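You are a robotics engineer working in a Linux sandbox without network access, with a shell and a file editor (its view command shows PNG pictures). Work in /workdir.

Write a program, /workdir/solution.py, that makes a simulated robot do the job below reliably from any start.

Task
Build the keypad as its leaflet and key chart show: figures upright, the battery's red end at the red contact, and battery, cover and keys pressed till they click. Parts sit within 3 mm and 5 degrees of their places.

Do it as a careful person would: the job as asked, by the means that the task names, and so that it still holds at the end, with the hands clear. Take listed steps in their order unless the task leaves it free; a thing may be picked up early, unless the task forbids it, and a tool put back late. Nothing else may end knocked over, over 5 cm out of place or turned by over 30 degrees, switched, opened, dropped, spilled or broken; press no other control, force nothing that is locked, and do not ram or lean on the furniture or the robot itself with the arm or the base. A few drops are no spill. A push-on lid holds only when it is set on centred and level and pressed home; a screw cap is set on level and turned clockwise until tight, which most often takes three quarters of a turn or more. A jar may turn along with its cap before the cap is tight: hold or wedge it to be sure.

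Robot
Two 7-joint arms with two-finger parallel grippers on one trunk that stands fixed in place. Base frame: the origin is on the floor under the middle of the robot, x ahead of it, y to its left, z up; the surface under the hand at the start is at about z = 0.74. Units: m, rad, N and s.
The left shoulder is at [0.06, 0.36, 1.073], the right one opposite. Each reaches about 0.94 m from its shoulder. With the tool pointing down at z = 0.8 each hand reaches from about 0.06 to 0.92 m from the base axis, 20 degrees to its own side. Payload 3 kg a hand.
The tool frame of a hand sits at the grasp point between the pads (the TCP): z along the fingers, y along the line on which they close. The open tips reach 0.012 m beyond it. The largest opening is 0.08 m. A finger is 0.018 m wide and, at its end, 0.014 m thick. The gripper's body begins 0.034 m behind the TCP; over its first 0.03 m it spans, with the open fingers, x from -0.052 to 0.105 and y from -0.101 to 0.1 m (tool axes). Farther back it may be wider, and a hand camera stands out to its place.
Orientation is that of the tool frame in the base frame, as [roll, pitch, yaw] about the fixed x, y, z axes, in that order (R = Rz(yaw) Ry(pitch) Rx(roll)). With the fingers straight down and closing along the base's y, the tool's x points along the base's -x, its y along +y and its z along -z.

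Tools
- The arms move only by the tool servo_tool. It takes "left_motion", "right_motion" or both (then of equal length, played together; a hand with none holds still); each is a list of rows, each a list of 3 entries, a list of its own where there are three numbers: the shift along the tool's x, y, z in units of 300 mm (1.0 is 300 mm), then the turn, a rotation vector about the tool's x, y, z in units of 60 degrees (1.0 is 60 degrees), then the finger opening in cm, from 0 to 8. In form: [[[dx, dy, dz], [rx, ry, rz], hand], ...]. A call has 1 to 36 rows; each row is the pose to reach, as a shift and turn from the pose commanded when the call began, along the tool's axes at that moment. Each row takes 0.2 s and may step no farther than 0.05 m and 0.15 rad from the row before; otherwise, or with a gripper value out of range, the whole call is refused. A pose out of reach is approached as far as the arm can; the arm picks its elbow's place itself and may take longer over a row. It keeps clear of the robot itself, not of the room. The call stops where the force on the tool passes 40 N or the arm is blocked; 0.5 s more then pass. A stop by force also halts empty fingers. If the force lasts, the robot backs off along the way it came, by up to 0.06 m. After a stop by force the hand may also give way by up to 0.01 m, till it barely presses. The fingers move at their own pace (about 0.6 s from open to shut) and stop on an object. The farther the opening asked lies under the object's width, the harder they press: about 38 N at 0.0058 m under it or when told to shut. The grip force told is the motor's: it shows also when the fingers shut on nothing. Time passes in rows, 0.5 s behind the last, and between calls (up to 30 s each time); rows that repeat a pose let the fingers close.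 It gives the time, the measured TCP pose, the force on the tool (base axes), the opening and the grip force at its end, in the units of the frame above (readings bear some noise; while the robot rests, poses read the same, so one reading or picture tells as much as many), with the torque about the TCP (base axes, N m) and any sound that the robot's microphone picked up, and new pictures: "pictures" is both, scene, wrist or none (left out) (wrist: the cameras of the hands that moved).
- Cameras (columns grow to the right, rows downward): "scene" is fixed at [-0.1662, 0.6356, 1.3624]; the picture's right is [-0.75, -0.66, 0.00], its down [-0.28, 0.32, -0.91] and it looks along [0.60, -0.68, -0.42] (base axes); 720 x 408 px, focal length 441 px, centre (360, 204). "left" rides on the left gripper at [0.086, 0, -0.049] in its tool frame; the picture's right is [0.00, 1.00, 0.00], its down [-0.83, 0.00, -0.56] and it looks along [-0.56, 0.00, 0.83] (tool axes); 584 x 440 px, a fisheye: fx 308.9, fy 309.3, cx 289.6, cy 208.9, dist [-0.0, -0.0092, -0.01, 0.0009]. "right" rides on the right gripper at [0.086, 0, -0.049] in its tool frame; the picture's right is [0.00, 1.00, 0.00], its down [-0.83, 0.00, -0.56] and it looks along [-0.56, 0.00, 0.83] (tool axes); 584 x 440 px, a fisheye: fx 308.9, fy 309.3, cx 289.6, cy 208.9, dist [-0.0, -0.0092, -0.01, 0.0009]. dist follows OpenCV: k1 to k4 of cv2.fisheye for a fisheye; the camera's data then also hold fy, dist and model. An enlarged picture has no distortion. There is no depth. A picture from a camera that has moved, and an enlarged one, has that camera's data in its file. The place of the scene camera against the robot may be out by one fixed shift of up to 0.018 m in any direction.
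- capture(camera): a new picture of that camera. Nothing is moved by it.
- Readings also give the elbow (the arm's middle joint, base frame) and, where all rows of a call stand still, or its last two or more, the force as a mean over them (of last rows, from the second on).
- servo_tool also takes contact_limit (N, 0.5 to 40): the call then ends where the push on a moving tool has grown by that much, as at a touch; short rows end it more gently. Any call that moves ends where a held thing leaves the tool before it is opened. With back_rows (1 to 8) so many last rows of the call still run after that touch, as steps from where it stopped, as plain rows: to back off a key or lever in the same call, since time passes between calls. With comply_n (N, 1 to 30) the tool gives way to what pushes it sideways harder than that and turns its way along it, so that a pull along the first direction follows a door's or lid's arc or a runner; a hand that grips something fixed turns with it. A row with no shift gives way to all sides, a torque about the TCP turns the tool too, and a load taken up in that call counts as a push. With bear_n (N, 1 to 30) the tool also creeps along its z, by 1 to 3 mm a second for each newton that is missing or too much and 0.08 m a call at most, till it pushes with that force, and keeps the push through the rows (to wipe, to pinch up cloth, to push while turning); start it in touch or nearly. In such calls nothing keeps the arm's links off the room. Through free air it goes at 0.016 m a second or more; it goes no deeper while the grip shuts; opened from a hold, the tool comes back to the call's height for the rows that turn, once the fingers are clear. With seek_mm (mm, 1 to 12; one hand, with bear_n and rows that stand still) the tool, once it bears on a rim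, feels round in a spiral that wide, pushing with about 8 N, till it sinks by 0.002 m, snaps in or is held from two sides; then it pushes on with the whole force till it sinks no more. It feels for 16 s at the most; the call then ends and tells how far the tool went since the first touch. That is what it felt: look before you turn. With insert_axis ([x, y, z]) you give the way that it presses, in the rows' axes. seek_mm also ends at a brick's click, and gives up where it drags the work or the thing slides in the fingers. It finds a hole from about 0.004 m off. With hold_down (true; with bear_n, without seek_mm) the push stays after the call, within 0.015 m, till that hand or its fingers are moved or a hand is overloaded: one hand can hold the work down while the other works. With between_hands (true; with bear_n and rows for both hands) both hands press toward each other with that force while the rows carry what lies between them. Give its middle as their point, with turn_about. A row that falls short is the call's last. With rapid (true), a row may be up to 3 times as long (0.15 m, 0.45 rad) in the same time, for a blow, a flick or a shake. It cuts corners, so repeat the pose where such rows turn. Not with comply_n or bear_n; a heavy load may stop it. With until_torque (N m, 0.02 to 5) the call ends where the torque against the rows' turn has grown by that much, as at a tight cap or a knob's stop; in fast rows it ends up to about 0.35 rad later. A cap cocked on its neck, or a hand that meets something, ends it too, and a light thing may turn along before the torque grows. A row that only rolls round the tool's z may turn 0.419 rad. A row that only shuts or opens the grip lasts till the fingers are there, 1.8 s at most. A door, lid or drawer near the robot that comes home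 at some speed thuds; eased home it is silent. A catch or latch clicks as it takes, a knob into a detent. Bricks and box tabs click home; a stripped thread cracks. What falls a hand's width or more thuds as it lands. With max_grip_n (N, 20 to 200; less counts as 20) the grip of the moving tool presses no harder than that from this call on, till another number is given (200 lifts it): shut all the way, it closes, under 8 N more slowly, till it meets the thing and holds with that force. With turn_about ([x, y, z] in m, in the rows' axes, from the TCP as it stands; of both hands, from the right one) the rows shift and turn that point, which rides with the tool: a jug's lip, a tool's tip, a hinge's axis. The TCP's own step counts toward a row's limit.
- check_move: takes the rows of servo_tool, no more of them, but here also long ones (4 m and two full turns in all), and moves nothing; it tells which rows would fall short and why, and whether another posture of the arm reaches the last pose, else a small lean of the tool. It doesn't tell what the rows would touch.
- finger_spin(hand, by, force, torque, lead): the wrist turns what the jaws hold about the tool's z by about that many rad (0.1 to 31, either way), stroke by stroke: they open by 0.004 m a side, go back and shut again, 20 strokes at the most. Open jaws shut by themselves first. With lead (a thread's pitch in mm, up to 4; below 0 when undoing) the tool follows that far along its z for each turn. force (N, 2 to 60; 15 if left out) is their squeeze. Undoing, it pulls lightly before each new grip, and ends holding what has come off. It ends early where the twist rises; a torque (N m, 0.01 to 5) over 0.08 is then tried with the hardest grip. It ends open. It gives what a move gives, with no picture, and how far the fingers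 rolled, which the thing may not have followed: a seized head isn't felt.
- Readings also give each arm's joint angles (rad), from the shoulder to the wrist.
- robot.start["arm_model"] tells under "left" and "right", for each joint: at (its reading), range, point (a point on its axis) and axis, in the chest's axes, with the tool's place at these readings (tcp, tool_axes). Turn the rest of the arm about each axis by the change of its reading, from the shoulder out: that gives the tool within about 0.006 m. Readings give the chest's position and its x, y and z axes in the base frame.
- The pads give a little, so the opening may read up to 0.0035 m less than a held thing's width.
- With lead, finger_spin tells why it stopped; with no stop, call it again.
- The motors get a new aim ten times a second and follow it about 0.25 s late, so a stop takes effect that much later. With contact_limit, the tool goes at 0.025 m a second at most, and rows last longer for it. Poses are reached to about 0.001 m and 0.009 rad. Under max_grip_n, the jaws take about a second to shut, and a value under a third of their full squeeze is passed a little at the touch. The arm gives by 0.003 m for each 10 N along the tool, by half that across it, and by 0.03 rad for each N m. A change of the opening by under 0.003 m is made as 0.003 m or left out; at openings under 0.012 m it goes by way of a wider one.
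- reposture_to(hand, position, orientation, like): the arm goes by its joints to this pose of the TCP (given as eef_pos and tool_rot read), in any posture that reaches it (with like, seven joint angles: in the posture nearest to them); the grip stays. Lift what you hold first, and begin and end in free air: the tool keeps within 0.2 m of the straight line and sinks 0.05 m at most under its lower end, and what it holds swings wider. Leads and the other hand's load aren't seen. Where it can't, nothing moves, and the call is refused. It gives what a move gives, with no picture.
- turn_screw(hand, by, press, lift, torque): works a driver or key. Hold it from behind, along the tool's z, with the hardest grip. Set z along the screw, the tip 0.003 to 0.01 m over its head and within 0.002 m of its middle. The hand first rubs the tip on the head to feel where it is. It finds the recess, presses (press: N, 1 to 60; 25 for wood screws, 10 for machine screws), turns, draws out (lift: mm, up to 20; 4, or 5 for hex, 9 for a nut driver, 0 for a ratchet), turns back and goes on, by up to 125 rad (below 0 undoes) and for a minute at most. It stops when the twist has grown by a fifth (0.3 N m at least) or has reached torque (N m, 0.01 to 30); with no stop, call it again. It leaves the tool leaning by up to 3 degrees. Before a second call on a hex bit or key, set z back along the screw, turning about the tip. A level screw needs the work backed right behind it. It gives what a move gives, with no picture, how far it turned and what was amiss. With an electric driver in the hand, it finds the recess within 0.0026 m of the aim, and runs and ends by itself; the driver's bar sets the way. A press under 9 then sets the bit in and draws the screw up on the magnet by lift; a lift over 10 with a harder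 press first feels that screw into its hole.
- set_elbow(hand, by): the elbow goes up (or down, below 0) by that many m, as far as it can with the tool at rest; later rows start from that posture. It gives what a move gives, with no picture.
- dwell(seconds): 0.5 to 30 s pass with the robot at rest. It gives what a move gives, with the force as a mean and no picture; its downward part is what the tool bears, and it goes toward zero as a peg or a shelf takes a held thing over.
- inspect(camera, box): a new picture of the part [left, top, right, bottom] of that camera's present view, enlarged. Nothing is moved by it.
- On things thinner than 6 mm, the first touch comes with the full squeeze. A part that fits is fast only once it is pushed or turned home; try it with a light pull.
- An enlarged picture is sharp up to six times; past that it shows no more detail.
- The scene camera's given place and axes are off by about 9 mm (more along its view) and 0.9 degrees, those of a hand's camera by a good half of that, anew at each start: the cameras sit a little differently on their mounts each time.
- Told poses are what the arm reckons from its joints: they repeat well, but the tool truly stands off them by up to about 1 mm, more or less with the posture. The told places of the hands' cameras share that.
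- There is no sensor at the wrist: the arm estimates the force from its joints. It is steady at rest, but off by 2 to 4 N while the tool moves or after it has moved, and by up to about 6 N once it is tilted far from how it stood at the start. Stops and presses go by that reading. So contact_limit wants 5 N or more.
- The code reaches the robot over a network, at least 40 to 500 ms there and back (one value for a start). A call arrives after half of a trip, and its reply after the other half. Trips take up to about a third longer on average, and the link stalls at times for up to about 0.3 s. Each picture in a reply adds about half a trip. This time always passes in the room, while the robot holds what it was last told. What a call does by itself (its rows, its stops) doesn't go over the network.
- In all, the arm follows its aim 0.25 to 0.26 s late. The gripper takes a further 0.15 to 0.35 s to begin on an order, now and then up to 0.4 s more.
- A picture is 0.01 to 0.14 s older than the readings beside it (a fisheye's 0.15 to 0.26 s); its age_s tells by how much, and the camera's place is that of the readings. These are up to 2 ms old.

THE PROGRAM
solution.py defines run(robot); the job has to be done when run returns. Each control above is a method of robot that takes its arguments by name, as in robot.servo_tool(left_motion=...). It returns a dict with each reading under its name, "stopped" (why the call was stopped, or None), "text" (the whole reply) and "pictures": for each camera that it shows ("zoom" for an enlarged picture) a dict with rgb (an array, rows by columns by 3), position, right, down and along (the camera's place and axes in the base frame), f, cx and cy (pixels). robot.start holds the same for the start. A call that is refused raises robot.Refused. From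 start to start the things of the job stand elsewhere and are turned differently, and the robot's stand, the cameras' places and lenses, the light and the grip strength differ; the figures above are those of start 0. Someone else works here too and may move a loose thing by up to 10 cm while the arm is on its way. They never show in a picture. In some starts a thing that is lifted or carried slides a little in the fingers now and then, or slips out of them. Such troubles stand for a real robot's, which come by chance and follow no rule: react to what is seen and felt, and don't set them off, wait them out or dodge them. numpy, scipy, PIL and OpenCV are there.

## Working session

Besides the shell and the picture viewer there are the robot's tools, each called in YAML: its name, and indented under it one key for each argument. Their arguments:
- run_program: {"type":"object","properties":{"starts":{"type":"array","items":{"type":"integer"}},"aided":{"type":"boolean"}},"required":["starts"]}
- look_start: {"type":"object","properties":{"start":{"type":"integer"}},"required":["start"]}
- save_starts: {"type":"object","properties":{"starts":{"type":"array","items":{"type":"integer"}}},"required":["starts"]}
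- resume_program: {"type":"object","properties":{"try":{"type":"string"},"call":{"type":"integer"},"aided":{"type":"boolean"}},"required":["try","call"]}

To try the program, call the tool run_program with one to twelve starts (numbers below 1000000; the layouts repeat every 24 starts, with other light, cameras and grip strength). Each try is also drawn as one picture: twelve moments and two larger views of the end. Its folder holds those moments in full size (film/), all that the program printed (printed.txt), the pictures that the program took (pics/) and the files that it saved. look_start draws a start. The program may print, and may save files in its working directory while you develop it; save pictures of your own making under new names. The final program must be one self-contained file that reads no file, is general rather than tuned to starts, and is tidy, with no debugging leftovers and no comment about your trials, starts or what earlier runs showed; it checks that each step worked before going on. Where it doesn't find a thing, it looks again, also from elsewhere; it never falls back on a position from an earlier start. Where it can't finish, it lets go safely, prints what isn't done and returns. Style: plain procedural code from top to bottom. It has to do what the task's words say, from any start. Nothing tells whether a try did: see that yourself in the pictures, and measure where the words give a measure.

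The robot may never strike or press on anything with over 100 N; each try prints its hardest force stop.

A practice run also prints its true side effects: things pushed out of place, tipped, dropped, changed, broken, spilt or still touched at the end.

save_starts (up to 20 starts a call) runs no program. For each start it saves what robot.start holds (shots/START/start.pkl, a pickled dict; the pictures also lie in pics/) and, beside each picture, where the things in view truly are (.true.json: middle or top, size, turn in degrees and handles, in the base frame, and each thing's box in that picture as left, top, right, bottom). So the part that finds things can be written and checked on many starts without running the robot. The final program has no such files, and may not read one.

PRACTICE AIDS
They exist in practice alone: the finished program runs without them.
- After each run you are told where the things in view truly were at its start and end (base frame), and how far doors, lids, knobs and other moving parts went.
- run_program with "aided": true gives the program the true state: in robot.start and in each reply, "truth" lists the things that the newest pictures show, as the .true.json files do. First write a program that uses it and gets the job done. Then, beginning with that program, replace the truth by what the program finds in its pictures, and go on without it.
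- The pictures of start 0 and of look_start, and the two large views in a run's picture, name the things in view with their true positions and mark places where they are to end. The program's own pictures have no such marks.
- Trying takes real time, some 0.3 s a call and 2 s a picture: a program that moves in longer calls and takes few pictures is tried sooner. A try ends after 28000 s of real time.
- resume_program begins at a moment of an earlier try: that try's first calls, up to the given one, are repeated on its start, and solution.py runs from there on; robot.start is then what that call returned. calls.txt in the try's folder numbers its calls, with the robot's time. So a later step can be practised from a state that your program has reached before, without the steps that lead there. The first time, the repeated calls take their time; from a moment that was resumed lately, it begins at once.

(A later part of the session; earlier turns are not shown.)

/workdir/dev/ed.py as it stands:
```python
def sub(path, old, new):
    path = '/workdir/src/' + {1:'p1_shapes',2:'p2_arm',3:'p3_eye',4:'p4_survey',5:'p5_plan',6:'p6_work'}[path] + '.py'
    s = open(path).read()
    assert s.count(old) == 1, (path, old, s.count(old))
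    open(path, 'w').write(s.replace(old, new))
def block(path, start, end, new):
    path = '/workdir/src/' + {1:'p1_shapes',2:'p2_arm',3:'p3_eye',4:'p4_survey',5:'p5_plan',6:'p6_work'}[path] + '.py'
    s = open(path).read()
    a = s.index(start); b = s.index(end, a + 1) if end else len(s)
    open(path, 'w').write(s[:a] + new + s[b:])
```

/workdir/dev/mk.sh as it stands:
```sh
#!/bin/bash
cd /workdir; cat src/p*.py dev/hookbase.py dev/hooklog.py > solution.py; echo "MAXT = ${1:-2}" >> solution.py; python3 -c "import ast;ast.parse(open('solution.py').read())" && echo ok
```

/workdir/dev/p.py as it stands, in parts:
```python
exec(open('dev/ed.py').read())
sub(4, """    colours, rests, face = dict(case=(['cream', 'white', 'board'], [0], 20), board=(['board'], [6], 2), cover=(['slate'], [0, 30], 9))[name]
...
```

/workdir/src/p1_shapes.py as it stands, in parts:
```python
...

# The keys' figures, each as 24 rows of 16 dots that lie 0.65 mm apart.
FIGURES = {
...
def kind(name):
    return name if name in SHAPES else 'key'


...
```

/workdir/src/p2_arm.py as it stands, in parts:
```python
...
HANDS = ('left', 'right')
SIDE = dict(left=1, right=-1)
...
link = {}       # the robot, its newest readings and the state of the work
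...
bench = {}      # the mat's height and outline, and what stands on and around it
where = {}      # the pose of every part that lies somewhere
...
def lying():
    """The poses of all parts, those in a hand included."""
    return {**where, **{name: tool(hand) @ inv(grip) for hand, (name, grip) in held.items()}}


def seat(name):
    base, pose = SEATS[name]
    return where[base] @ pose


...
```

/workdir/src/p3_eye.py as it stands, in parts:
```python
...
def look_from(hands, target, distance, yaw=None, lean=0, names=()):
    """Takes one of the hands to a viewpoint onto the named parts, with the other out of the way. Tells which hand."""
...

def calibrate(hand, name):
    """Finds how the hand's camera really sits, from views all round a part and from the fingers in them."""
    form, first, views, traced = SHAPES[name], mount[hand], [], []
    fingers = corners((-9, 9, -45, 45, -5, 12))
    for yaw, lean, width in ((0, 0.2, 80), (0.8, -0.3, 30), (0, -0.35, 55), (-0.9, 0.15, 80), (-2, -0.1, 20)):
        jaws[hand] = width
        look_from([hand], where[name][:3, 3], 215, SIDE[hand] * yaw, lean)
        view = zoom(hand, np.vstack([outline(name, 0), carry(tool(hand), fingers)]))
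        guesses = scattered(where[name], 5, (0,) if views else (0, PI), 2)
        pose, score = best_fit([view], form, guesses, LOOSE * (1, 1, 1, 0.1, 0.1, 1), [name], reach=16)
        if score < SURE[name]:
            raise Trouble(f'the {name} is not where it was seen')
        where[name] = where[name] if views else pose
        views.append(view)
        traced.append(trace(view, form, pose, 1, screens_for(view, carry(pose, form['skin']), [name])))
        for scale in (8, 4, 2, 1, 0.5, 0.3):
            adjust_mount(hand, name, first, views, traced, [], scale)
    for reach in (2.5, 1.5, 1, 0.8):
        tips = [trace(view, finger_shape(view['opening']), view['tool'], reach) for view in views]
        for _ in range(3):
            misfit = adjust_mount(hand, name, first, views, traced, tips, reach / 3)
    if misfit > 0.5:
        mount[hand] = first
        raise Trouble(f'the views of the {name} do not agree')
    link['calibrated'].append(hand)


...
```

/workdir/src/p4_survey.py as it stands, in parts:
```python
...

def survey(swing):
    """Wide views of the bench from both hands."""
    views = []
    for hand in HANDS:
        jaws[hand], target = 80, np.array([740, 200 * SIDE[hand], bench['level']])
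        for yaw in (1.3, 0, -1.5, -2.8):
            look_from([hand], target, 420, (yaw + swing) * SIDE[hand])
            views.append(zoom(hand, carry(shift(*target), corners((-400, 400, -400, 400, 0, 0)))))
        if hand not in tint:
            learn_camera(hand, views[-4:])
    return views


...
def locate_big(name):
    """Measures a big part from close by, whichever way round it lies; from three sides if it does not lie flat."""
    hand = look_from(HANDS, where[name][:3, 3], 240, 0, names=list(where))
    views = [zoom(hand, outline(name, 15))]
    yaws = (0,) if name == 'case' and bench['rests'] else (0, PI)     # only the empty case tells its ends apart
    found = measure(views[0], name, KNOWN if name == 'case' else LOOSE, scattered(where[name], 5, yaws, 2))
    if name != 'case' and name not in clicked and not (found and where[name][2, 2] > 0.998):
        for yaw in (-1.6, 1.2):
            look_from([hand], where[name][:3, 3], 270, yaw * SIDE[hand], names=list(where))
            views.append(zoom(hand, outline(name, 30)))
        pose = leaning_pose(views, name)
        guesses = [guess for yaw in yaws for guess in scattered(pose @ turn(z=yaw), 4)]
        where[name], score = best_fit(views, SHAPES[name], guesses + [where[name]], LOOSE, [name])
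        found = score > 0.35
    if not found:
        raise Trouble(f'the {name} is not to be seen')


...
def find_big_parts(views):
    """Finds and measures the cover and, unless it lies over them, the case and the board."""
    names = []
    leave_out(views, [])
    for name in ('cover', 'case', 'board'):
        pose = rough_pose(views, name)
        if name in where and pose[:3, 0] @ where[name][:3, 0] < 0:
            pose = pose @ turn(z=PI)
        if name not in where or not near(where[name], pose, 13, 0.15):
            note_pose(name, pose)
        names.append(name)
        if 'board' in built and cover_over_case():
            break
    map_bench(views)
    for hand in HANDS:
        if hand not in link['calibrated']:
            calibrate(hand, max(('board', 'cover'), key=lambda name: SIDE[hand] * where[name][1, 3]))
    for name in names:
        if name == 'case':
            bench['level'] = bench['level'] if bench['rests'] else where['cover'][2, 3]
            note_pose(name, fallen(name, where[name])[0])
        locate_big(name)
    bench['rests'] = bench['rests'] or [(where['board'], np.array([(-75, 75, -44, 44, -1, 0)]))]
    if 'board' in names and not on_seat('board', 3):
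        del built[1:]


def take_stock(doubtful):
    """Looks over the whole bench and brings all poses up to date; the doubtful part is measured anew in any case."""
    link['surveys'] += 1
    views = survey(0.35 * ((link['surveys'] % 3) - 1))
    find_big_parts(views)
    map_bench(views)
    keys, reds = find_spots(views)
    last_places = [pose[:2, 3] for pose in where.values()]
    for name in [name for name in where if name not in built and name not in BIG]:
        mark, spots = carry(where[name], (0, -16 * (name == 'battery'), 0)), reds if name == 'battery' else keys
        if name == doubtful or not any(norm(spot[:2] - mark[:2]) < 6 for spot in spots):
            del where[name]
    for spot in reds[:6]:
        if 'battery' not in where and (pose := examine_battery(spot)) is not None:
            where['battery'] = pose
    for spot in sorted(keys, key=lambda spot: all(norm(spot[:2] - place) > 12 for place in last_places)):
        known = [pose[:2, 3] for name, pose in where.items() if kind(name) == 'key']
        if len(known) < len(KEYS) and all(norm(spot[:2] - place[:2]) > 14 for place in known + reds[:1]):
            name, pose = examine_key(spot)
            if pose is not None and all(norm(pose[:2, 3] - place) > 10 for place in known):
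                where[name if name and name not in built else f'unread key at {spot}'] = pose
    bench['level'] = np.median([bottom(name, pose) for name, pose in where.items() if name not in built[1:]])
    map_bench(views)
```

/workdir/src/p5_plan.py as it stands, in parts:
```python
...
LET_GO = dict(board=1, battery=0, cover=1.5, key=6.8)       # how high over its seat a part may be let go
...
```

```bash
cd /workdir; cat src/p5*.py src/p6*.py
```

```text
# -------------------------------------------------------------------------------- choosing a grip
# A hold tells the hand, the tool's pose in the part's frame as it comes (approach) and once the pads have turned
# the part square to them (grip), the width gripped, the opening to come with, and its cost.

LET_GO = dict(board=1, battery=0, cover=1.5, key=6.8)       # how high over its seat a part may be let go

# The grips to try: the steepest line to close along, the tool's leans, its skews against the part's faces, how far in
# the tips reach, and the clearances: between pad and part, beside the hand and under it, with their cost.
PLAIN = dict(slope=0.42, leans=np.arange(-6, 7) * 0.147, skews=(0,), reaches=(8,),
             clearances=((5, 4, 1.8, 0), (3.5, 2.5, 1.8, 0.6), (2.2, 1, 1.8, 1.5), (8, 2.5, 1.8, 2)))
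AWKWARD = dict(slope=0.6, leans=np.arange(-30, 31) * 0.03, skews=np.arange(-5, 6) * 0.15, reaches=(8, 2.5),
               clearances=((4, 3, 1.8, 0), (2.5, 1, 1.2, 1), (2.5, 1, -0.7, 2.5)))


def facing(closing, lean):
    """The tool turned to close along this direction, pointing down but for a lean about it."""
    down = unit(closing[2] * closing - (0, 0, 1))
    pose = np.eye(4)
    pose[:3, :3] = np.c_[np.cross(closing, down), closing, down]
    return pose @ turn(y=lean)


def tip_at(point, attitude):
    """The tool in this attitude with the lowest edge of its fingertips on the point."""
    edge = np.array([-8 * np.clip(20 * attitude[2, 0], -1, 1), 0, TIP])
    return shift(*point - attitude[:3, :3] @ edge) @ attitude


def grips(name, search):
    """Ways to grip a lying part: a cost, the depth of grip, the width gripped, the tool's pose, and the grip."""
    pose, form = where[name], SHAPES[kind(name)]
    for (box, axes, depths, cost), skew in product(form['handles'], search['skews']):
        points, surface = carry(pose, corners(box)), carry(pose, form['skin'])
        middle, half = points.mean(axis=0), np.ptp(corners(box), axis=0)[abs(pose[2, :3]).argmax()] / 2
        squared = shift(*middle) @ turn(z=skew) @ shift(*-middle) @ pose
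        for way in (sign * squared[:3, 'xyz'.index(axis)] for axis in axes for sign in (1, -1)):
            if abs(way[2]) > search['slope'] or skew and np.ptp(points @ way) > 35:
                continue
            between = surface[abs((surface - middle) @ np.cross(way, (0, 0, 1))) < 15] if skew else points
            for lean in search['leans']:
                attitude = facing(way, lean)
                for (rank, depth), reach in product(enumerate(depths), search['reaches']):
                    tip = middle + reach * attitude[:3, 2] * (1, 1, 0) + (0, 0, half - depth + 9 * abs(attitude[2, 0]))
                    goal = shift(*tip - way * ((tip - middle) @ way) - TIP * attitude[:3, 2]) @ attitude
                    extra = abs(lean) + 2 * abs(way[2]) + 0.15 * rank + abs(skew) + (8 - reach) * (0.1 + abs(skew))
                    yield cost + extra, depth, np.ptp(between @ way), goal, inv(squared) @ goal


def holds(name, price=lambda hand, grip, depth: 3 - depth / 4, search=PLAIN):
    """The holds that a hand can take without touching anything, cheapest first, counting the price of what follows."""
    options, chance = [], np.random.default_rng(link['troubles'])
    whims = {hand: min(link['troubles'], 3) * 0.4 * chance.normal(size=(3, 3)) for hand in HANDS}
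    for (cost, depth, width, pose, grip), hand in product(grips(name, search), HANDS):
        cost += strain(hand, pose)
        if cost < np.inf:
            cost += price(hand, grip, depth) + 0.2 * (tool(hand)[0, 3] < tool(OTHER[hand])[0, 3])
            options.append((cost + (whims[hand] * pose[:3, :3]).sum(), hand, pose, grip, width))
    reliefs = {margin: relief(margin, where, low=bottom(name, where[name])) for _, margin, _, _ in search['clearances']}
    tries = sorted(product(options, search['clearances']), key=lambda pair: pair[0][0] + pair[1][3])
    for (cost, hand, pose, grip, width), (gap, margin, room, extra) in tries:
        span, approach = width + 2 * gap, inv(where[name]) @ pose
        if cost < np.inf and span < 80 and headroom(pose, hand_skin(span), reliefs[margin]) > room:
            yield dict(hand=hand, approach=approach, grip=grip, width=width, opening=span, cost=cost + extra)


def room_at_seat(name, grip, width, heights):
    """How much lower than it must the hand could still go when it lets the part go onto its seat."""
    points = np.vstack([hand_skin(width), hand_skin(width + 5)])
    return headroom(shift(z=LET_GO[kind(name)]) @ seat(name) @ grip, points, heights)


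def all_but(name):
    return {other: pose for other, pose in where.items() if other != name}


def plan_direct(name):
    """A hold with which a hand can take the part straight to its seat and leave a view of it, or None."""
    def price(hand, grip, depth):
        pose = seat(name) @ grip
        eye = (pose @ mount[hand])[2, 3] - pose[2, 3]
        if depth < 4 or (pose[1, 2] * SIDE[hand] > 0.2 if name in BIG else eye < 5):
            return np.inf
        return strain(hand, pose) + (0 if name in BIG else max(0, 40 - eye) / 25)

    if kind(name) == 'key' and where[name][2, 2] < 0.98:
        return None
    heights = relief(2, all_but(name))
    for hold in holds(name, price):
        if room_at_seat(name, hold['grip'], hold['width'], heights) > 0.9:
            return hold
    return None


def at_its_turn(name, question):
    """The answer to a question about a part, supposing the parts before it were home."""
    now = dict(where)
    for earlier in PARTS[:PARTS.index(name)]:
        where[earlier] = seat(earlier)
    answer = question(name)
    where.clear()
    where.update(now)
    return answer


def free_places(name):
    """Places on the mat with room for the part.

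    The best are in reach of both hands, have room for the fingers too, and spare the part a way across the keypad.
    """
    ground = relief(0, all_but(name), low=0)[::CELL, ::CELL]
    room = CELL * ndimage.distance_transform_edt(abs(ground - bench['level']) < 2)[::8, ::8]
    spare, places = room - SHAPES[kind(name)]['bounds'][1:4:2].min(), GRID[::8, ::8]
    across = within('case', where['case'], np.linspace(lying()[name][:2, 3], places, 20), 8).any(axis=0)
    cost = norm(places - (650, 0), axis=2) / 150 - np.minimum(spare, 50) / 15 + 1.5 * across
    return places[spare > 10][np.argsort(cost[spare > 10])[:60]]


def plan_aside(name, options):
    """Of these holds, one to put the part down with, as upright as may be, and the tool's pose for that; or None."""
    turns = []
    for hold, lean in product(options, np.arange(-18, 19) * 0.05):
        part = facing(np.array([0, 1.0, 0]), lean) @ inv(hold['grip'])
        rest, angle = fallen(name, part)
        part = shift(*-part[:2, 3], bench['level'] + 1 - bottom(name, part)) @ part
        if angle < (0.6 if kind(name) == 'key' else 0.2):
            if carry(part @ hold['grip'], hand_skin(hold['opening']))[:, 2].min() > bench['level'] + 2:
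                turns.append((hold['cost'] + 6 * (1 - rest[2, 2]) + 3 * angle, hold, part))
    heights, places, before, checks = relief(5, all_but(name)), free_places(name), where.get(name), 0
    for _, hold, part in sorted(turns, key=lambda option: option[0])[:60]:
        for place, yaw in product(places, sorted(np.arange(-6, 6) * PI / 6, key=abs)):
            goal = shift(*place) @ turn(z=yaw) @ part
            pose = goal @ hold['grip']
            if (strain(hold['hand'], pose) < 0.5 and headroom(goal, SHAPES[kind(name)]['skin'], heights) > 0
                    and headroom(pose, hand_skin(hold['opening']), heights) > 1.8):
                if before is None or name not in PARTS or fallen(name, goal)[0][2, 2] < 0.9 or checks > 25:
                    return hold, pose
                where[name], checks = fallen(name, goal)[0], checks + 1
                direct, where[name] = at_its_turn(name, plan_direct), before
                if direct:
                    return hold, pose
    return None


def plan_press(name, point):
    """A hand and a pose with its shut fingertips on this point of a part."""
    options, heights = [], relief(2, where)
    for hand, yaw, lean in product(HANDS, np.arange(4) * PI / 2, PLAIN['leans']):
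        pose = tip_at(carry(where[name], point), facing((seat(name) @ turn(z=yaw))[:3, 1], lean))
        swing = abs(yaw_of(hand, pose)[0] - yaw_of(hand, tool(hand))[0])
        cost = 3 * abs(lean) + strain(hand, pose) + 0.1 * swing + 0.5 * (tool(hand)[0, 3] < tool(OTHER[hand])[0, 3])
        if cost < np.inf and headroom(pose, hand_skin(0), heights) > -3:
            options.append((cost, hand, pose))
    if not options:
        raise Trouble(f'no hand can press on {name}')
    return min(options, key=lambda option: option[0])[1:]


# ------------------------------------------------------------------------------ handling the parts

AIM_FROM = dict(board=14, battery=14, cover=10, key=13)      # how high over its seat a part is lined up
PRESS_ON = dict(battery=[(0, 0, 7)], cover=[(-7, 0, 20), (24, 0, 20), (-38, 0, 20)], key=[(0, 0, 7.4)])


def look_again(hand, name):
    """Measures a lying part from where the hand is, and makes sure that it is that part, that way round."""
    view = zoom(hand, outline(name, 9))
    found = measure(view, name, KNOWN)
    if found and name == 'battery':
        where[name] = levelled(where[name])
        found = red_end_shows([view], where[name])
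    if found and name in KEYS:
        figure, where[name] = read_figure([view], where[name])
        found = figure in (name, None)
    if not found:
        del where[name]
        raise Trouble(f'{name} does not lie as it did')


def pick(name, hold):
    """Takes the part up. Tells False, with nothing touched, if it lies otherwise than the hold was planned for."""
    hand, planned = hold['hand'], where[name]
    jaws[hand] = hold['opening']
    park(OTHER[hand])
    travel(hand, hover(hand, planned @ hold['approach']))
    look_again(hand, name)
    if not near(planned, where[name], 3, 0.1):
        return False
    goal = where[name] @ hold['approach']
    settle(hand, hover(hand, goal))
    if feel(hand, goal, step=8):
        settle(hand, goal)
    if not near(tool(hand), goal, 2.5, 0.03):
        raise Trouble(f'the fingers met something on their way to {name}')
    set_jaws(hand, 0)
    if not 9 < opening(hand) < hold['width'] + 4:
        set_jaws(hand, hold['opening'])
        raise Trouble(f'the fingers did not shut on {name}')
    held[hand] = name, hold['grip'] @ inv(goal) @ tool(hand)
    del where[name]
    lift(hand)
    return True


def let_go(hand, width):
    name = held[hand][0]
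    where[name] = lying()[name]
    del held[hand]
    set_jaws(hand, width)
    lift(hand)


def put_down(hand, goal, width):
    """Sets the hand's load on the mat and measures it there."""
    name = held[hand][0]
    travel(hand, hover(hand, goal))
    feel(hand, goal, step=8)
    let_go(hand, width)
    where[name] = fallen(name, where[name])[0]
    if kind(name) == 'key':
        figure, pose = examine_key(where.pop(name)[:3, 3])
        if pose is None:
            raise Trouble(f'{name} is not where it was put down')
        where[figure or name] = pose


def set_aside(name):
    """Moves a part to where it is easier to take, turning it toward upright; or, if it is hemmed in, a neighbour."""
    apart = {other: norm(where[other][:2, 3] - where[name][:2, 3]) for other in where if other not in built}
    for other, search in product(sorted(apart, key=apart.get)[:4], (PLAIN, AWKWARD)):
        if apart[other] > 130 or other in BIG and search is AWKWARD:
            continue
        plan = plan_aside(other, list(islice(holds(other, search=search), 150)))
        if plan:
            hold, goal = plan
            if pick(other, hold):
                put_down(hold['hand'], goal, hold['opening'])
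            return
    raise Trouble(f'no way to grip {name}')


def seek(name):
    """For a part not found: turns over a key whose figure could not be read, or else has a new search made."""
    unread = [other for other in where if other not in PARTS + BIG]
    if not unread or name not in KEYS:
        raise Trouble(f'{name} has not been found')
    set_aside(unread[0])


def bring_out(name):
    """Tells True if a key lies where the finished keypad will not shut it in, and else takes a step toward that."""
    if name not in where:
        seek(name)
    elif at_its_turn(name, lambda key: next(holds(key), None)):
        return True
    else:
        set_aside(name)
    return False


def watch(eye, hand, taken):
    """Measures the hand's load, which may have slid from the grip taken, and what it is to sit on, in one picture.

    Gives how far sideways the load is from its seat.
    """
    name, grip = held[hand]
    base, form = SEATS[name][0], dict(SHAPES[kind(name)], edges=MARKS[kind(name)])
    around = outline(base) if name in BIG else carry(seat(name), corners((-45, 45, -45, 45, -8, 0)))
    view, unmoved = zoom(eye, np.vstack([outline(name), around])), tool(hand) @ inv(taken)
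    slack, play = (IN_HAND, 1.5) if eye == hand else (8 * IN_HAND, 4)
    pose, score = best_fit([view], form, [unmoved], slack, [name], tool(hand), 12)
    if score < FIRM[kind(name)] or not near(pose, unmoved, play, 0.08):
        slides = product((0, -3, 3, -6, 6), (0, -3, 3, 6), (0, -0.2, 0.2, -0.4, 0.4))
        guesses = [tool(hand) @ shift(x, 0, z + 8) @ turn(y=y) @ shift(z=-8) @ inv(grip) for x, z, y in slides]
        pose, score = best_fit([view], form, [pose] + guesses, np.maximum(slack, 2 * IN_HAND), [name], tool(hand), 12)
    if score < SURE[kind(name)]:
        raise Trouble(f'{name} is not to be seen in the hand')
    held[hand] = name, inv(levelled(pose) if name == 'battery' else pose) @ tool(hand)
    if not measure(view, base, KNOWN):
        raise Trouble(f'the {base} is not where it was')
    points = corners(form['bounds']) * (1, 1, 0)
    return norm((carry(lying()[name], points) - carry(seat(name), points))[:, :2], axis=1).max()


def line_up(eye, hand, taken, width):
    """Brings the hand's load just over its seat."""
    name = held[hand][0]
    for _ in range(6):
        error = watch(eye, hand, taken)
        goal = shift(z=AIM_FROM[kind(name)]) @ seat(name) @ held[hand][1]
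        if strain(hand, goal) == np.inf or room_at_seat(name, held[hand][1], width, relief(1, where)) < -2.5:
            raise Trouble(f'{name} has slid too far in the fingers')
        if error < (1 if name in BIG else 0.6) and abs(goal - tool(hand))[2, 3] < 3:
            return
        if tool(hand)[2, 3] > goal[2, 3] + 3:
            settle(hand, at_height(goal, tool(hand)[2, 3]))
            if not feel(hand, goal):
                raise Trouble(f'{name} met something over its seat')
        settle(hand, goal)
    if error > 2:
        raise Trouble(f'{name} cannot be lined up')


def place(hand, width):
    """Lowers the hand's load onto its seat and lets go. If it catches, it is tried by another view or a bit aside."""
    name, taken = held[hand]
    travel(hand, hover(hand, seat(name) @ taken))
    eye = OTHER[hand] if name in BIG else hand
    for yaw, aside in ((1, 0), (1.9, 0), (0.3, 1), (1.4, -1)):
        if name in BIG:
            jaws[eye] = 80
            look_from([eye], carry(lying()[name], MARKS[name][::7, :3]), 280, yaw * SIDE[hand], names=list(lying()))
        line_up(eye, hand, taken, width)
        room = room_at_seat(name, held[hand][1], width, relief(1, where))
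        lowest = -6 if name == 'battery' else max(0.5, LET_GO[kind(name)] - max(0, room - 0.9))
        settle(hand, tool(hand) @ shift(x=aside))
        goal = shift(z=lowest) @ seat(name) @ held[hand][1] @ shift(x=aside)
        feel(hand, goal, 18 if name == 'battery' else 9, step=2)
        if name in clicked or lying()[name][2, 3] - seat(name)[2, 3] < LET_GO[kind(name)] + 1.3:
            return let_go(hand, width + 5)
        lift(hand)
    raise Trouble(f'{name} does not go onto its seat')


def look_at_seat(name, hand):
    """Measures a part that was let go over its seat, and what it sits on. A small part that has clicked is home."""
    base, where[name] = SEATS[name][0], seat(name)
    if name in BIG:
        hand = look_from([hand], seat(name)[:3, 3], 240, 0, names=list(where))
        view, slack, tilts = zoom(hand, outline(base)), LOOSE, np.vstack([np.zeros(3), np.eye(3), -np.eye(3)]) / 10
    elif name not in clicked:
        around = carry(seat(name), corners((-40, 40, -40, 40, -8, 15)))
        view, slack, tilts = zoom(hand, around), SEATED, np.zeros((1, 3))
    else:
        return
    found = name == 'cover' or measure(view, base, KNOWN)
    guesses = [shift(z=z) @ seat(name) @ turn(*tilt) for z in (0, 2, 5, 8) for tilt in tilts]
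    if not (found and measure(view, name, slack, guesses)) or name not in BIG and not on_seat(name, 9):
        del where[name]
        raise Trouble(f'{name} is not to be seen on its seat')


def press(name, point, force):
    """Presses on a part with shut fingers."""
    hand, pose = plan_press(name, point)
    jaws[hand] = 0
    park(OTHER[hand])
    travel(hand, hover(hand, pose))
    feel(hand, shift(z=-force - 5) @ pose, force, step=3)
    lift(hand)
    look_at_seat(name, hand)


def work_on(name):
    """Takes one step toward getting a part home, and tells whether it is."""
    for earlier in PARTS[:min(3, PARTS.index(name))]:
        if earlier not in built:
            work_on(earlier)
            return False
    link['fitting'] = name
    if name not in clicked and name not in where:
        seek(name)
        return False
    if name not in clicked and not on_seat(name, LET_GO[kind(name)] + 2.2):
        strays = [other for other, pose in all_but(name).items()
                  if other not in (*built, *clicked) and within(name, seat(name), pose[:2, 3], 8)]
        hold = None if strays else plan_direct(name)
        if hold is None:
            set_aside(strays[0] if strays else name)
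        if hold is None or not pick(name, hold):
            return False
        place(hold['hand'], hold['width'])
        look_at_seat(name, hold['hand'])
    for force, point in zip((28 if name == 'cover' else 20, 32, 36), 3 * PRESS_ON.get(kind(name), [])):
        if name not in clicked and on_seat(name, 9):
            press(name, point, force)
    if name in clicked or on_seat(name, 2.2 if name == 'board' else 0.8):
        where[name] = where[name] if name in BIG and name in where else seat(name)
        built.append(name)
    return name in built


def free_hands():
    """Takes the empty hands out of the way and puts down what the others hold."""
    for hand in HANDS[::(-1) ** link['troubles']]:
        if jaws[hand] == 0:
            set_jaws(hand, 0)
        if hand in held and opening(hand) < 9:
            del held[hand]
        if hand not in held and jaws[hand] == 0 and opening(hand) > 3:     # a part that slipped hangs on by some corner
            feel(hand, shift(z=-100) @ tool(hand))
            set_jaws(hand, opening(hand) + 8)
        if hand not in held:
            park(hand)
    for hand, (name, grip) in list(held.items()):
        plan = plan_aside(name, [dict(hand=hand, grip=grip, opening=opening(hand) + 8, cost=0)])
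        put_down(hand, plan[1] if plan else shift(z=-150) @ tool(hand), opening(hand) + 8)
        park(hand)


def begin(robot):
    start = robot.start
    link.update(robot=robot, readings=start, lens=start['pictures'], chest=1000 * np.array(start['chest position']),
                fitting=None, surveys=0, calibrated=[], unsure=True)
    for hand in HANDS:
        picture = start['pictures'][hand]
        lens = shift(*1000 * np.array(picture['position']))
        lens[:3, :3] = Rotation.from_matrix(np.c_[picture['right'], picture['down'], picture['along']]).as_matrix()
        mount[hand], jaws[hand] = inv(tool(hand)) @ lens, 80
    bench.update(level=745, mat=(shift(z=745), np.zeros((1, 6))), rests=[], clutter=np.zeros(MAP[2:], np.float32))
    built.append('case')


def persist(rounds, step, name):
    """Repeats a step until it tells that it is done. After any trouble the bench is looked over anew."""
    link['troubles'] = 0
    for _ in range(rounds):
        try:
            if link['unsure']:
                free_hands()
                take_stock(name)
                link['unsure'] = False
            if step(name):
                return True
        except Trouble as trouble:
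            print(f'Looking again: {trouble}.')
            link.update(unsure=True, troubles=link['troubles'] + 1)
    return False


def run(robot):
    begin(robot)
    for name in PARTS:
        for key in KEYS if name == 'cover' else ():
            persist(6, bring_out, key)
        if not persist(14, work_on, name) and name not in KEYS:
            break
    for _ in range(4):
        try:
            free_hands()
            break
        except Trouble as trouble:
            print(f'While clearing the hands: {trouble}.')
            link['troubles'] += 1
    missing = [name for name in PARTS if name not in built]
    print('Not fitted: ' + ', '.join(missing) if missing else 'The keypad is built.')
```

```bash
cd /workdir; cp -r src dev/src_before_fix038; cat > /tmp/e.py <<'EOF'
exec(open('dev/ed.py').read())
sub(3, '''def calibrate(hand, name):''', '''def variation():
    """A yaw to add to the viewpoints, so that each search sees the bench a little differently from the last."""
    return 0.35 * (link['surveys'] % 3 - 1)


def calibrate(hand, name):''')
sub(3, "look_from([hand], where[name][:3, 3], 215, SIDE[hand] * yaw, lean)", "look_from([hand], where[name][:3, 3], 215, SIDE[hand] * (yaw + variation()), lean)")
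sub(3, "if misfit > 0.5:", "if misfit > 1 + link['troubles']:")
sub(4, "def survey(swing):", "def survey():")
sub(4, "(yaw + swing) * SIDE[hand])", "(yaw + variation()) * SIDE[hand])")
sub(4, "views = survey(0.35 * ((link['surveys'] % 3) - 1))", "views = survey()")
sub(4, "hand = look_from(HANDS, where[name][:3, 3], 240, 0, names=list(where))", "hand = look_from(HANDS, where[name][:3, 3], 240, variation(), names=list(where))")
sub(4, "bench['rests'] = bench['rests'] or [(where['board'], np.array([(-75, 75, -44, 44, -1, 0)]))]", "bench['rests'] = bench['rests'] or [(where['board'], RAILS)]")
sub(5, "else eye < 5):", "else eye < (30 if name == 'battery' else 5)):")
EOF
python3 /tmp/e.py; grep -n "rests" src/*.py dev/t10.py; cat dev/t37.py; cat dev/t10.py
```

```text
src/p2_arm.py:191:    for pose, boxes in [bench['mat'], *bench['rests'], *bodies(parts)]:
src/p4_survey.py:93:    colours, rests, face = LOOKS[name]
src/p4_survey.py:95:        colours, rests = ['slate', 'cream', 'white', 'pink', 'mint'], [30]
src/p4_survey.py:98:    for rest in rests:
src/p4_survey.py:270:    yaws = (0,) if name == 'case' and bench['rests'] else (0, PI)     # only the empty case tells its ends apart
src/p4_survey.py:307:            bench['level'] = bench['level'] if bench['rests'] else where['cover'][2, 3]
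src/p4_survey.py:310:    bench['rests'] = bench['rests'] or [(where['board'], RAILS)]
src/p6_work.py:254:    bench.update(level=745, mat=(shift(z=745), np.zeros((1, 6))), rests=[], clutter=np.zeros(MAP[2:], np.float32))
dev/t10.py:8:bench.update(level=749, rests=[]); where.update(W0)
dev/t10.py:15:    bench['rests'] = [(where['board'], np.array([(-75, 75, -44, 44, -1, 0)]))]
# measure the rails
exec(open('/workdir/dev/lib.py').read())
np.set_printoptions(precision=2, suppress=True, linewidth=200)
D = load('/workdir/runs/037_start66/views.pkl'); bench.update(D['bench']); B = D['views'][25]['where']['board']; print(B[:3, 3])
tool = lambda h: np.eye(4)
for ns, x in ((range(128, 132), -46), (range(132, 138), 46)):
    views = [D['views'][n] for n in ns]; res = []
    for w, l, h in product((3, 4, 5), (28, 30, 32), (9, 10, 11)):
        box = (-w, w, -l, l, -h, 0); form = shape([box], box_edges(box, 0.8, 2.5, foot=True, crease=True), 0.5)
        pose, sc = best_fit(views, form, [B @ shift(x)], KNOWN, ['?'], reach=12); res.append((round(sc, 2), w, l, h, (inv(B) @ pose)[:3, 3]))
    res.sort(key=lambda r: -r[0]); [print(r) for r in res[:3]]
# offline planning over all layouts with a borrowed clutter map
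exec(open('/workdir/dev/lib.py').read())
np.set_printoptions(precision=2, suppress=True, linewidth=200)
D = load('/workdir/runs/016_start21/views.pkl'); W0 = truth_where(21); views = D['views'][:8]
link.update(chest=np.array([0, 0, 1073.1]), troubles=0)
TOOL = {h: shift(430, 440 * SIDE[h], 1060) @ DOWN for h in HANDS}
tool = lambda h: TOOL[h]; opening = lambda h: 80
bench.update(level=749, rests=[]); where.update(W0)
for hand in HANDS: learn_camera(hand, [v for v in views if v['hand'] == hand])
mount.update(D['mount']); map_bench(views); B0 = dict(bench)
def setup(s):
    W = truth_where(s); where.clear(); where.update(W); built[:] = ['case']
    d = (W['case'] - W0['case'])[:2, 3].round().astype(int)
    bench['clutter'] = ndimage.shift(B0['clutter'], d, order=0, mode='nearest'); bench['mat'] = (shift(*d) @ B0['mat'][0], B0['mat'][1])
    bench['rests'] = [(where['board'], np.array([(-75, 75, -44, 44, -1, 0)]))]
    for n in KEYS:
        if abs(where[n][2, 3] - 756) < 1: where[n][2, 3] = 756.4
def desc(hold, name):
    P = where[name] @ hold['approach']
    return f"{name}:{hold['hand'][0]}{hold['cost']:.1f}"
def aside(name, out):
    t0 = time.time()
    for search in (PLAIN, AWKWARD)[:1 + (name not in BIG)]:
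        options = list(islice(holds(name, search=search), 150))
        plan = plan_aside(name, options)
        if plan: break
    if not plan: out.append(f'{name}:STUCK({len(options)})'); return False
    P = where[name] @ plan[0]['approach']
    more = f" AWK lean {np.arccos(-P[2,2]):.2f} st {reaching(plan[0]['hand'], P)[1]:.0f} tw {yaw_of(plan[0]['hand'], P)[1]:.1f} depth {where[name][2,3]+7.4-carry(P, hand_skin(20))[:300,2].min():.1f} skew {norm(offset(plan[0]['approach'], plan[0]['grip'])[3:]):.2f}" if search is AWKWARD else ''
    out.append('>' + desc(plan[0], name) + f'({time.time() - t0:.0f}s{more})')
    where[name] = fallen(name, plan[1] @ inv(plan[0]['grip']))[0]
    return True
def play(s):
    out = []
    for name in PARTS:
        if name == 'cover':
            for key in KEYS:
                if not at_its_turn(key, lambda n: next(holds(n), None)): out.append('E'); aside(key, out)
        for k in range(4):
            hold = plan_direct(name)
            if hold:
                if hold['cost'] > 2.5: out.append(desc(hold, name))
                break
            if not aside(name, out): break
        where[name] = seat(name)
        if name != 'board':
            try: plan_press(name, PRESS_ON[kind(name)][0])
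            except Trouble: out.append('NOPRESS')
        built.append(name)
    print(s, ' '.join(out), flush=True)
if __name__ == '__main__':
    for s in map(int, sys.argv[1:]):
        setup(s); play(s)
```

```bash
cd /workdir; cat > /tmp/e.py <<'EOF'
exec(open('dev/ed.py').read())
sub(1, '''# The keys' figures, each''', '''# The two rails on which the board lies at first, in its frame.
RAILS = np.array([(-51, -41, -33, 33, -10, 0), (39, 49, -33, 33, -10, 0)])

# The keys' figures, each''')
sub(6, '''        if name in clicked or lying()[name][2, 3] - seat(name)[2, 3] < LET_GO[kind(name)] + 1.3:
''', '''        short = lying()[name][2, 3] - seat(name)[2, 3] - LET_GO[kind(name)]
        if name in clicked or short < (3.5 if name == 'battery' else 1.3):
''')
EOF
python3 /tmp/e.py; sed -i "s/bench\['rests'\] = \[(where\['board'\], np.array(\[(-75, 75, -44, 44, -1, 0)\]))\]/bench['rests'] = [(where['board'], RAILS)]/" dev/t10.py; cat dev/lib.py | head -30; awk 'length > 120' src/*.py; (python3 dev/t10.py 0 1 2 3 4 5 6 7 8 9 10 11 > /tmp/a.txt 2>&1 & python3 dev/t10.py 12 13 14 15 16 17 18 19 20 21 22 23 > /tmp/b.txt 2>&1; wait); cat /tmp/a.txt /tmp/b.txt
```

```text
import sys, pickle, glob, time
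src = ''.join(open(f).read() for f in sorted(glob.glob('/workdir/src/p*.py')))
exec(src)
def load(path):
    D = pickle.load(open(path, 'rb'))
    mount.update(D['mount'])
    for v in D['views']:
        if 'jpg' in v: v['rgb'] = cv2.imdecode(v.pop('jpg'), 1)
    return D
def montage(images, cols, out, scale=1.0, rot=True):
    ims = [cv2.resize(np.ascontiguousarray(i[::-1, ::-1] if rot else i), None, fx=scale, fy=scale, interpolation=cv2.INTER_AREA) for i in images]
    h = max(i.shape[0] for i in ims); w = max(i.shape[1] for i in ims)
    rows = (len(ims) + cols - 1) // cols
    M = np.zeros((rows * h, cols * w, 3), np.uint8)
    for k, i in enumerate(ims):
        M[k // cols * h:k // cols * h + i.shape[0], k % cols * w:k % cols * w + i.shape[1]] = i
    cv2.imwrite(out, M[..., ::-1])
def overlay(view, form, pose, img=None, col=(255, 0, 0), screens=None, reach=1):
    img = view['rgb'].copy() if img is None else img
    pts, planes, w = trace(view, form, pose, reach, screens)
    if len(pts):
        px = pixels(view, carry(inv(camera(view)) @ pose, pts))
        for p in px:
            cv2.circle(img, (int(round(p[0] * 8)), int(round(p[1] * 8))), 8, col, -1, cv2.LINE_AA, 3)
    return img
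import json
TN = {'circuit board':'board','battery cell':'battery','keypad cover':'cover','keypad case':'case'}
TN.update({w+' key cap':k for w,k in zip('zero one two three four five six seven eight nine clear total'.split(),'0123456789C=')})
def truth_of(s):
    T = {}
0 E >7:l1.4(4s AWK lean 0.00 st 708 tw 2.2 depth 12.0 skew 0.60) E >1:l1.7(3s AWK lean 0.42 st 712 tw -1.8 depth 12.0 skew 0.45)
1 E >3:l1.9(3s AWK lean 0.54 st 713 tw 0.6 depth 12.0 skew 0.45) cover:r3.1
2 >board:l0.8(1s) E >8:r5.3(0s) E >C:r1.8(1s) E >=:l1.4(6s AWK lean 0.30 st 711 tw -0.4 depth 12.0 skew 0.30)
3 >battery:l0.9(4s AWK lean 0.06 st 683 tw 2.2 depth 11.9 skew 0.75) E >=:l1.7(0s) >8:r2.6(0s) >9:r0.9(1s)
4 E >5:l1.8(1s) E >3:r1.7(3s AWK lean 0.54 st 704 tw -1.0 depth 12.0 skew 0.45)
5 E >0:r1.6(3s AWK lean 0.36 st 710 tw -0.7 depth 12.0 skew 0.45)
6 >battery:l2.2(0s) cover:l2.8
7 E >1:l2.3(3s AWK lean 0.69 st 715 tw -2.0 depth 12.0 skew 0.60)
8 
9 E >C:l1.2(4s AWK lean 0.45 st 695 tw 1.9 depth 12.0 skew 0.30)
10 >battery:l1.7(0s) >7:l2.3(1s)
11 >battery:l0.8(1s) E >8:r1.8(5s AWK lean 0.39 st 714 tw 0.1 depth 12.0 skew 0.45) >9:r2.3(0s)
12 E >3:r2.3(3s AWK lean 0.60 st 716 tw 2.1 depth 12.0 skew 0.75) >8:r1.6(1s) >5:l1.4(1s)
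13 E >7:l1.1(4s AWK lean 0.21 st 564 tw -0.8 depth 12.0 skew 0.45) E >9:l1.8(3s AWK lean 0.54 st 714 tw -2.0 depth 12.0 skew 0.30) >cover:r1.9(1s) >3:l4.4(0s)
14 >3:r3.3(0s)
15 E >2:l1.6(4s AWK lean 0.45 st 693 tw 1.8 depth 12.0 skew 0.75) E >0:l2.3(0s)
16 E >4:l2.5(3s AWK lean 0.75 st 716 tw -1.8 depth 12.0 skew 0.75) >0:r2.3(0s)
17 E >2:l6.2(3s AWK lean 0.57 st 716 tw -2.1 depth 4.5 skew 0.00) >0:r2.2(1s)
18 >battery:l1.3(0s) E >5:l1.9(3s AWK lean 0.57 st 707 tw 1.6 depth 12.0 skew 0.60) E >3:l2.7(3s AWK lean 0.48 st 715 tw -2.2 depth 9.0 skew 0.60) E >=:l0.8(4s AWK lean 0.06 st 561 tw 2.0 depth 12.0 skew 0.30)
19 E >7:l1.3(4s AWK lean 0.06 st 698 tw 2.3 depth 12.0 skew 0.60) E >9:l4.4(4s AWK lean 0.54 st 715 tw -2.2 depth 3.5 skew 0.60) >6:r2.4(1s)
20 >board:l0.8(1s) >battery:r1.7(4s AWK lean 0.39 st 705 tw 2.4 depth 11.9 skew 0.75) E >5:l1.9(3s AWK lean 0.69 st 695 tw -1.4 depth 12.0 skew 0.75) E >1:r1.2(5s AWK lean 0.15 st 666 tw -0.3 depth 12.0 skew 0.60) E >=:l1.7(5s AWK lean 0.09 st 699 tw 2.5 depth 12.0 skew 0.75)
21 >battery:l0.8(4s AWK lean 0.18 st 697 tw -0.2 depth 11.9 skew 0.45) >7:l1.5(1s)
22 E >7:l1.5(3s AWK lean 0.45 st 697 tw 1.8 depth 12.0 skew 0.60)
23 9:l2.6 >0:r1.0(1s)
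```

```bash
cd /workdir; dev/mk.sh 8; cat dev/hookbase.py dev/hooklog.py | head -90
```

```text
ok


# ======== dev hook
import pickle, time
np.set_printoptions(precision=2, suppress=True, linewidth=200)
VIEWS = []
_zoom = zoom
def zoom(hand, points):
    v = _zoom(hand, points)
    v['n'] = len(VIEWS); v['fits'] = []
    VIEWS.append({**{k: x for k, x in v.items() if k != 'rgb'}, 'blurred': {}, 'jpg': cv2.imencode('.png', v['rgb'])[1], 'where': dict(lying()), 'built': list(built)})
    return v
def dump(name='views.pkl', **more):
    pickle.dump(dict(views=[{k: (x if k != 'blurred' else {}) for k, x in v.items() if k != 'colours'} for v in VIEWS], mount=mount, where=where, tint=tint, **more), open(name, 'wb'))
TN = {'circuit board':'board','battery cell':'battery','keypad cover':'cover','keypad case':'case'}
TN.update({w+' key cap':k for w,k in zip('zero one two three four five six seven eight nine clear total'.split(),'0123456789C=')})
def truth_pose(t):
    n = TN[t['name']]; c = 1000 * np.array(t['centre'])
    if n in ('board', 'cover', 'case'): c[2] = 1000 * t['foot_top_z'][0]
    return shift(*c) @ turn(z=np.radians(t['yaw'] + 90))

import sys, traceback
T0 = time.time(); SPENT = {}; NCALL = [0]; TRUTH = {}; DEPTH = [0]
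def log(*a): print(f"[{NCALL[0]:4d} {link['readings'].get('time_s', 0):6.0f}s]" + ' ' * DEPTH[0], *a)
_call = call
LAST = [0]; SW = []; COUNT = {}
def swivel(hand):
    W = reaching(hand, tool(hand))[0]; E = 1000 * np.array(link['readings'][hand + '_elbow']) - link['chest'] - (60, 360 * SIDE[hand], 0)
    side = unit(np.cross((0, 0, 1), W)); up = unit(np.cross(W, side))
    return np.degrees(np.arctan2(E @ side, E @ up))
def call(control, **k):
    t = time.time(); r = _call(control, **k); NCALL[0] += 1; COUNT[control] = COUNT.get(control, 0) + 1; SPENT[control] = SPENT.get(control, 0) + time.time() - t
    for t in r.get('truth') or []:
        if t['name'] in TN: TRUTH[TN[t['name']]] = (t, NCALL[0])
    heard = [l for l in r['text'].splitlines() if l.startswith('heard')]
    dt = r.get('time_s', 0) - LAST[0]; LAST[0] = r.get('time_s', LAST[0])
    if 'left_elbow' in r:
        for h in HANDS:
            if h + '_motion' in k or k.get('hand') == h:
                sw = swivel(h); q = r[h + '_joint angles']; SW.append(abs(sw))
                if abs(sw) > 55 or abs(q[6] + 0.785) > 2.82 or control == 'set_elbow' and abs(sw) > 30 or dt > 16 and 0: log('  ~', control, h, 'swivel', round(sw), np.array(q), tool(h)[:3, 3].round(), 'dt', round(dt))
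    for l in r['text'].splitlines():
        if 'short' in l and not r.get('stopped'): log('  ~', l[:200])
    if r.get('stopped') or heard: log('  *', control, (r.get('stopped') or '')[15:75 if 'changed by' in (r.get('stopped') or '') else 220], heard, {h: (tool(h)[:3, 3].round(1).tolist(), round(opening(h), 1)) for h in HANDS if h + '_motion' in k})
    return r
def terr(name, pose):
    if name not in TRUTH or NCALL[0] - TRUTH[name][1] > 1: return ''
    t = TRUTH[name][0]; P = truth_pose(t); o = offset(P, pose)
    return f"err {o[:3].round(1)} {np.degrees(o[3:]).round(1)} tilt {t['tilt']}"
def short(x):
    if isinstance(x, np.ndarray): return f"<{x[:3, 3].round(1)} {np.degrees(turn_of(x)).round(0)}>" if x.shape == (4, 4) else str(x.round(1)) if x.size < 7 else 'arr'
    if isinstance(x, dict): return f"view{x['n']}" if 'rgb' in x else str({k: short(v) for k, v in x.items() if k != 'approach'}).replace("'", '')
    if isinstance(x, (list, tuple)): return '(' + ', '.join(short(v) for v in x[:4]) + ')'
    if isinstance(x, (float, np.floating)): return f'{x:.2f}'
    return str(x)
def traced(fname, after=None, before=True):
    f = globals()[fname]
    def g(*a, **k):
        if before: log(fname, short(a))
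        DEPTH[0] += 1
        try: r = f(*a, **k)
        finally: DEPTH[0] -= 1
        if after: log('=', fname, '' if before else short(a), short(r), after(r, *a))
        return r
    globals()[fname] = g
SC = [0]
_best_fit = best_fit
def best_fit(views, *a, **k):
    r = _best_fit(views, *a, **k); SC.append(round(float(r[1]), 2)); views[0]['fits'].append((a[3], r[0], r[1])); return r
def scores():
    s = SC[1:]; del SC[1:]; return f'sc {s} v{len(VIEWS) - 1}'
for n in ('take_stock', 'pick', 'put_down', 'set_aside', 'place', 'press', 'calibrate'): traced(n)
traced('examine_key', lambda r, *a: scores() + ' ' + (terr(r[0], r[1]) if r[0] else ''), False)
traced('examine_battery', lambda r, *a: scores() + ' ' + (terr('battery', r) if r is not None else ''), False)
traced('locate_big', lambda r, n: short(where[n]) + scores() + terr(n, where[n]), False)
traced('look_again', lambda r, h, n: short(where[n]) + scores() + terr(n, where[n]), False)
traced('watch', lambda r, e, h, t: str(offset(seat(held[h][0]), lying()[held[h][0]]) * [1, 1, 1, 57.3, 57.3, 57.3]) + scores() + terr(held[h][0], lying()[held[h][0]]), False)
traced('look_at_seat', lambda r, n, h: 'clicked' if n in clicked and n not in BIG else str(offset(seat(n), where[n]) * [1, 1, 1, 57.3, 57.3, 57.3]) + scores() + terr(n, where[n]), False)
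_watch = watch
GRIP0 = {}
_place = place
def place(hand, width):
    GRIP0[hand] = held[hand][1]; return _place(hand, width)
def watch(e, h, tk):
    n = held[h][0]
    try: return _watch(e, h, tk)
    finally:
        if n in TRUTH and NCALL[0] - TRUTH[n][1] <= 1:
            t = TRUTH[n][0]; a = (inv(tool(h)) @ truth_pose(t))[:3, 3] - inv(GRIP0[h])[:3, 3]
            VIEWS[-1].update(truth=t, grip0=GRIP0[h], holder=h, holder_tool=tool(h))
```

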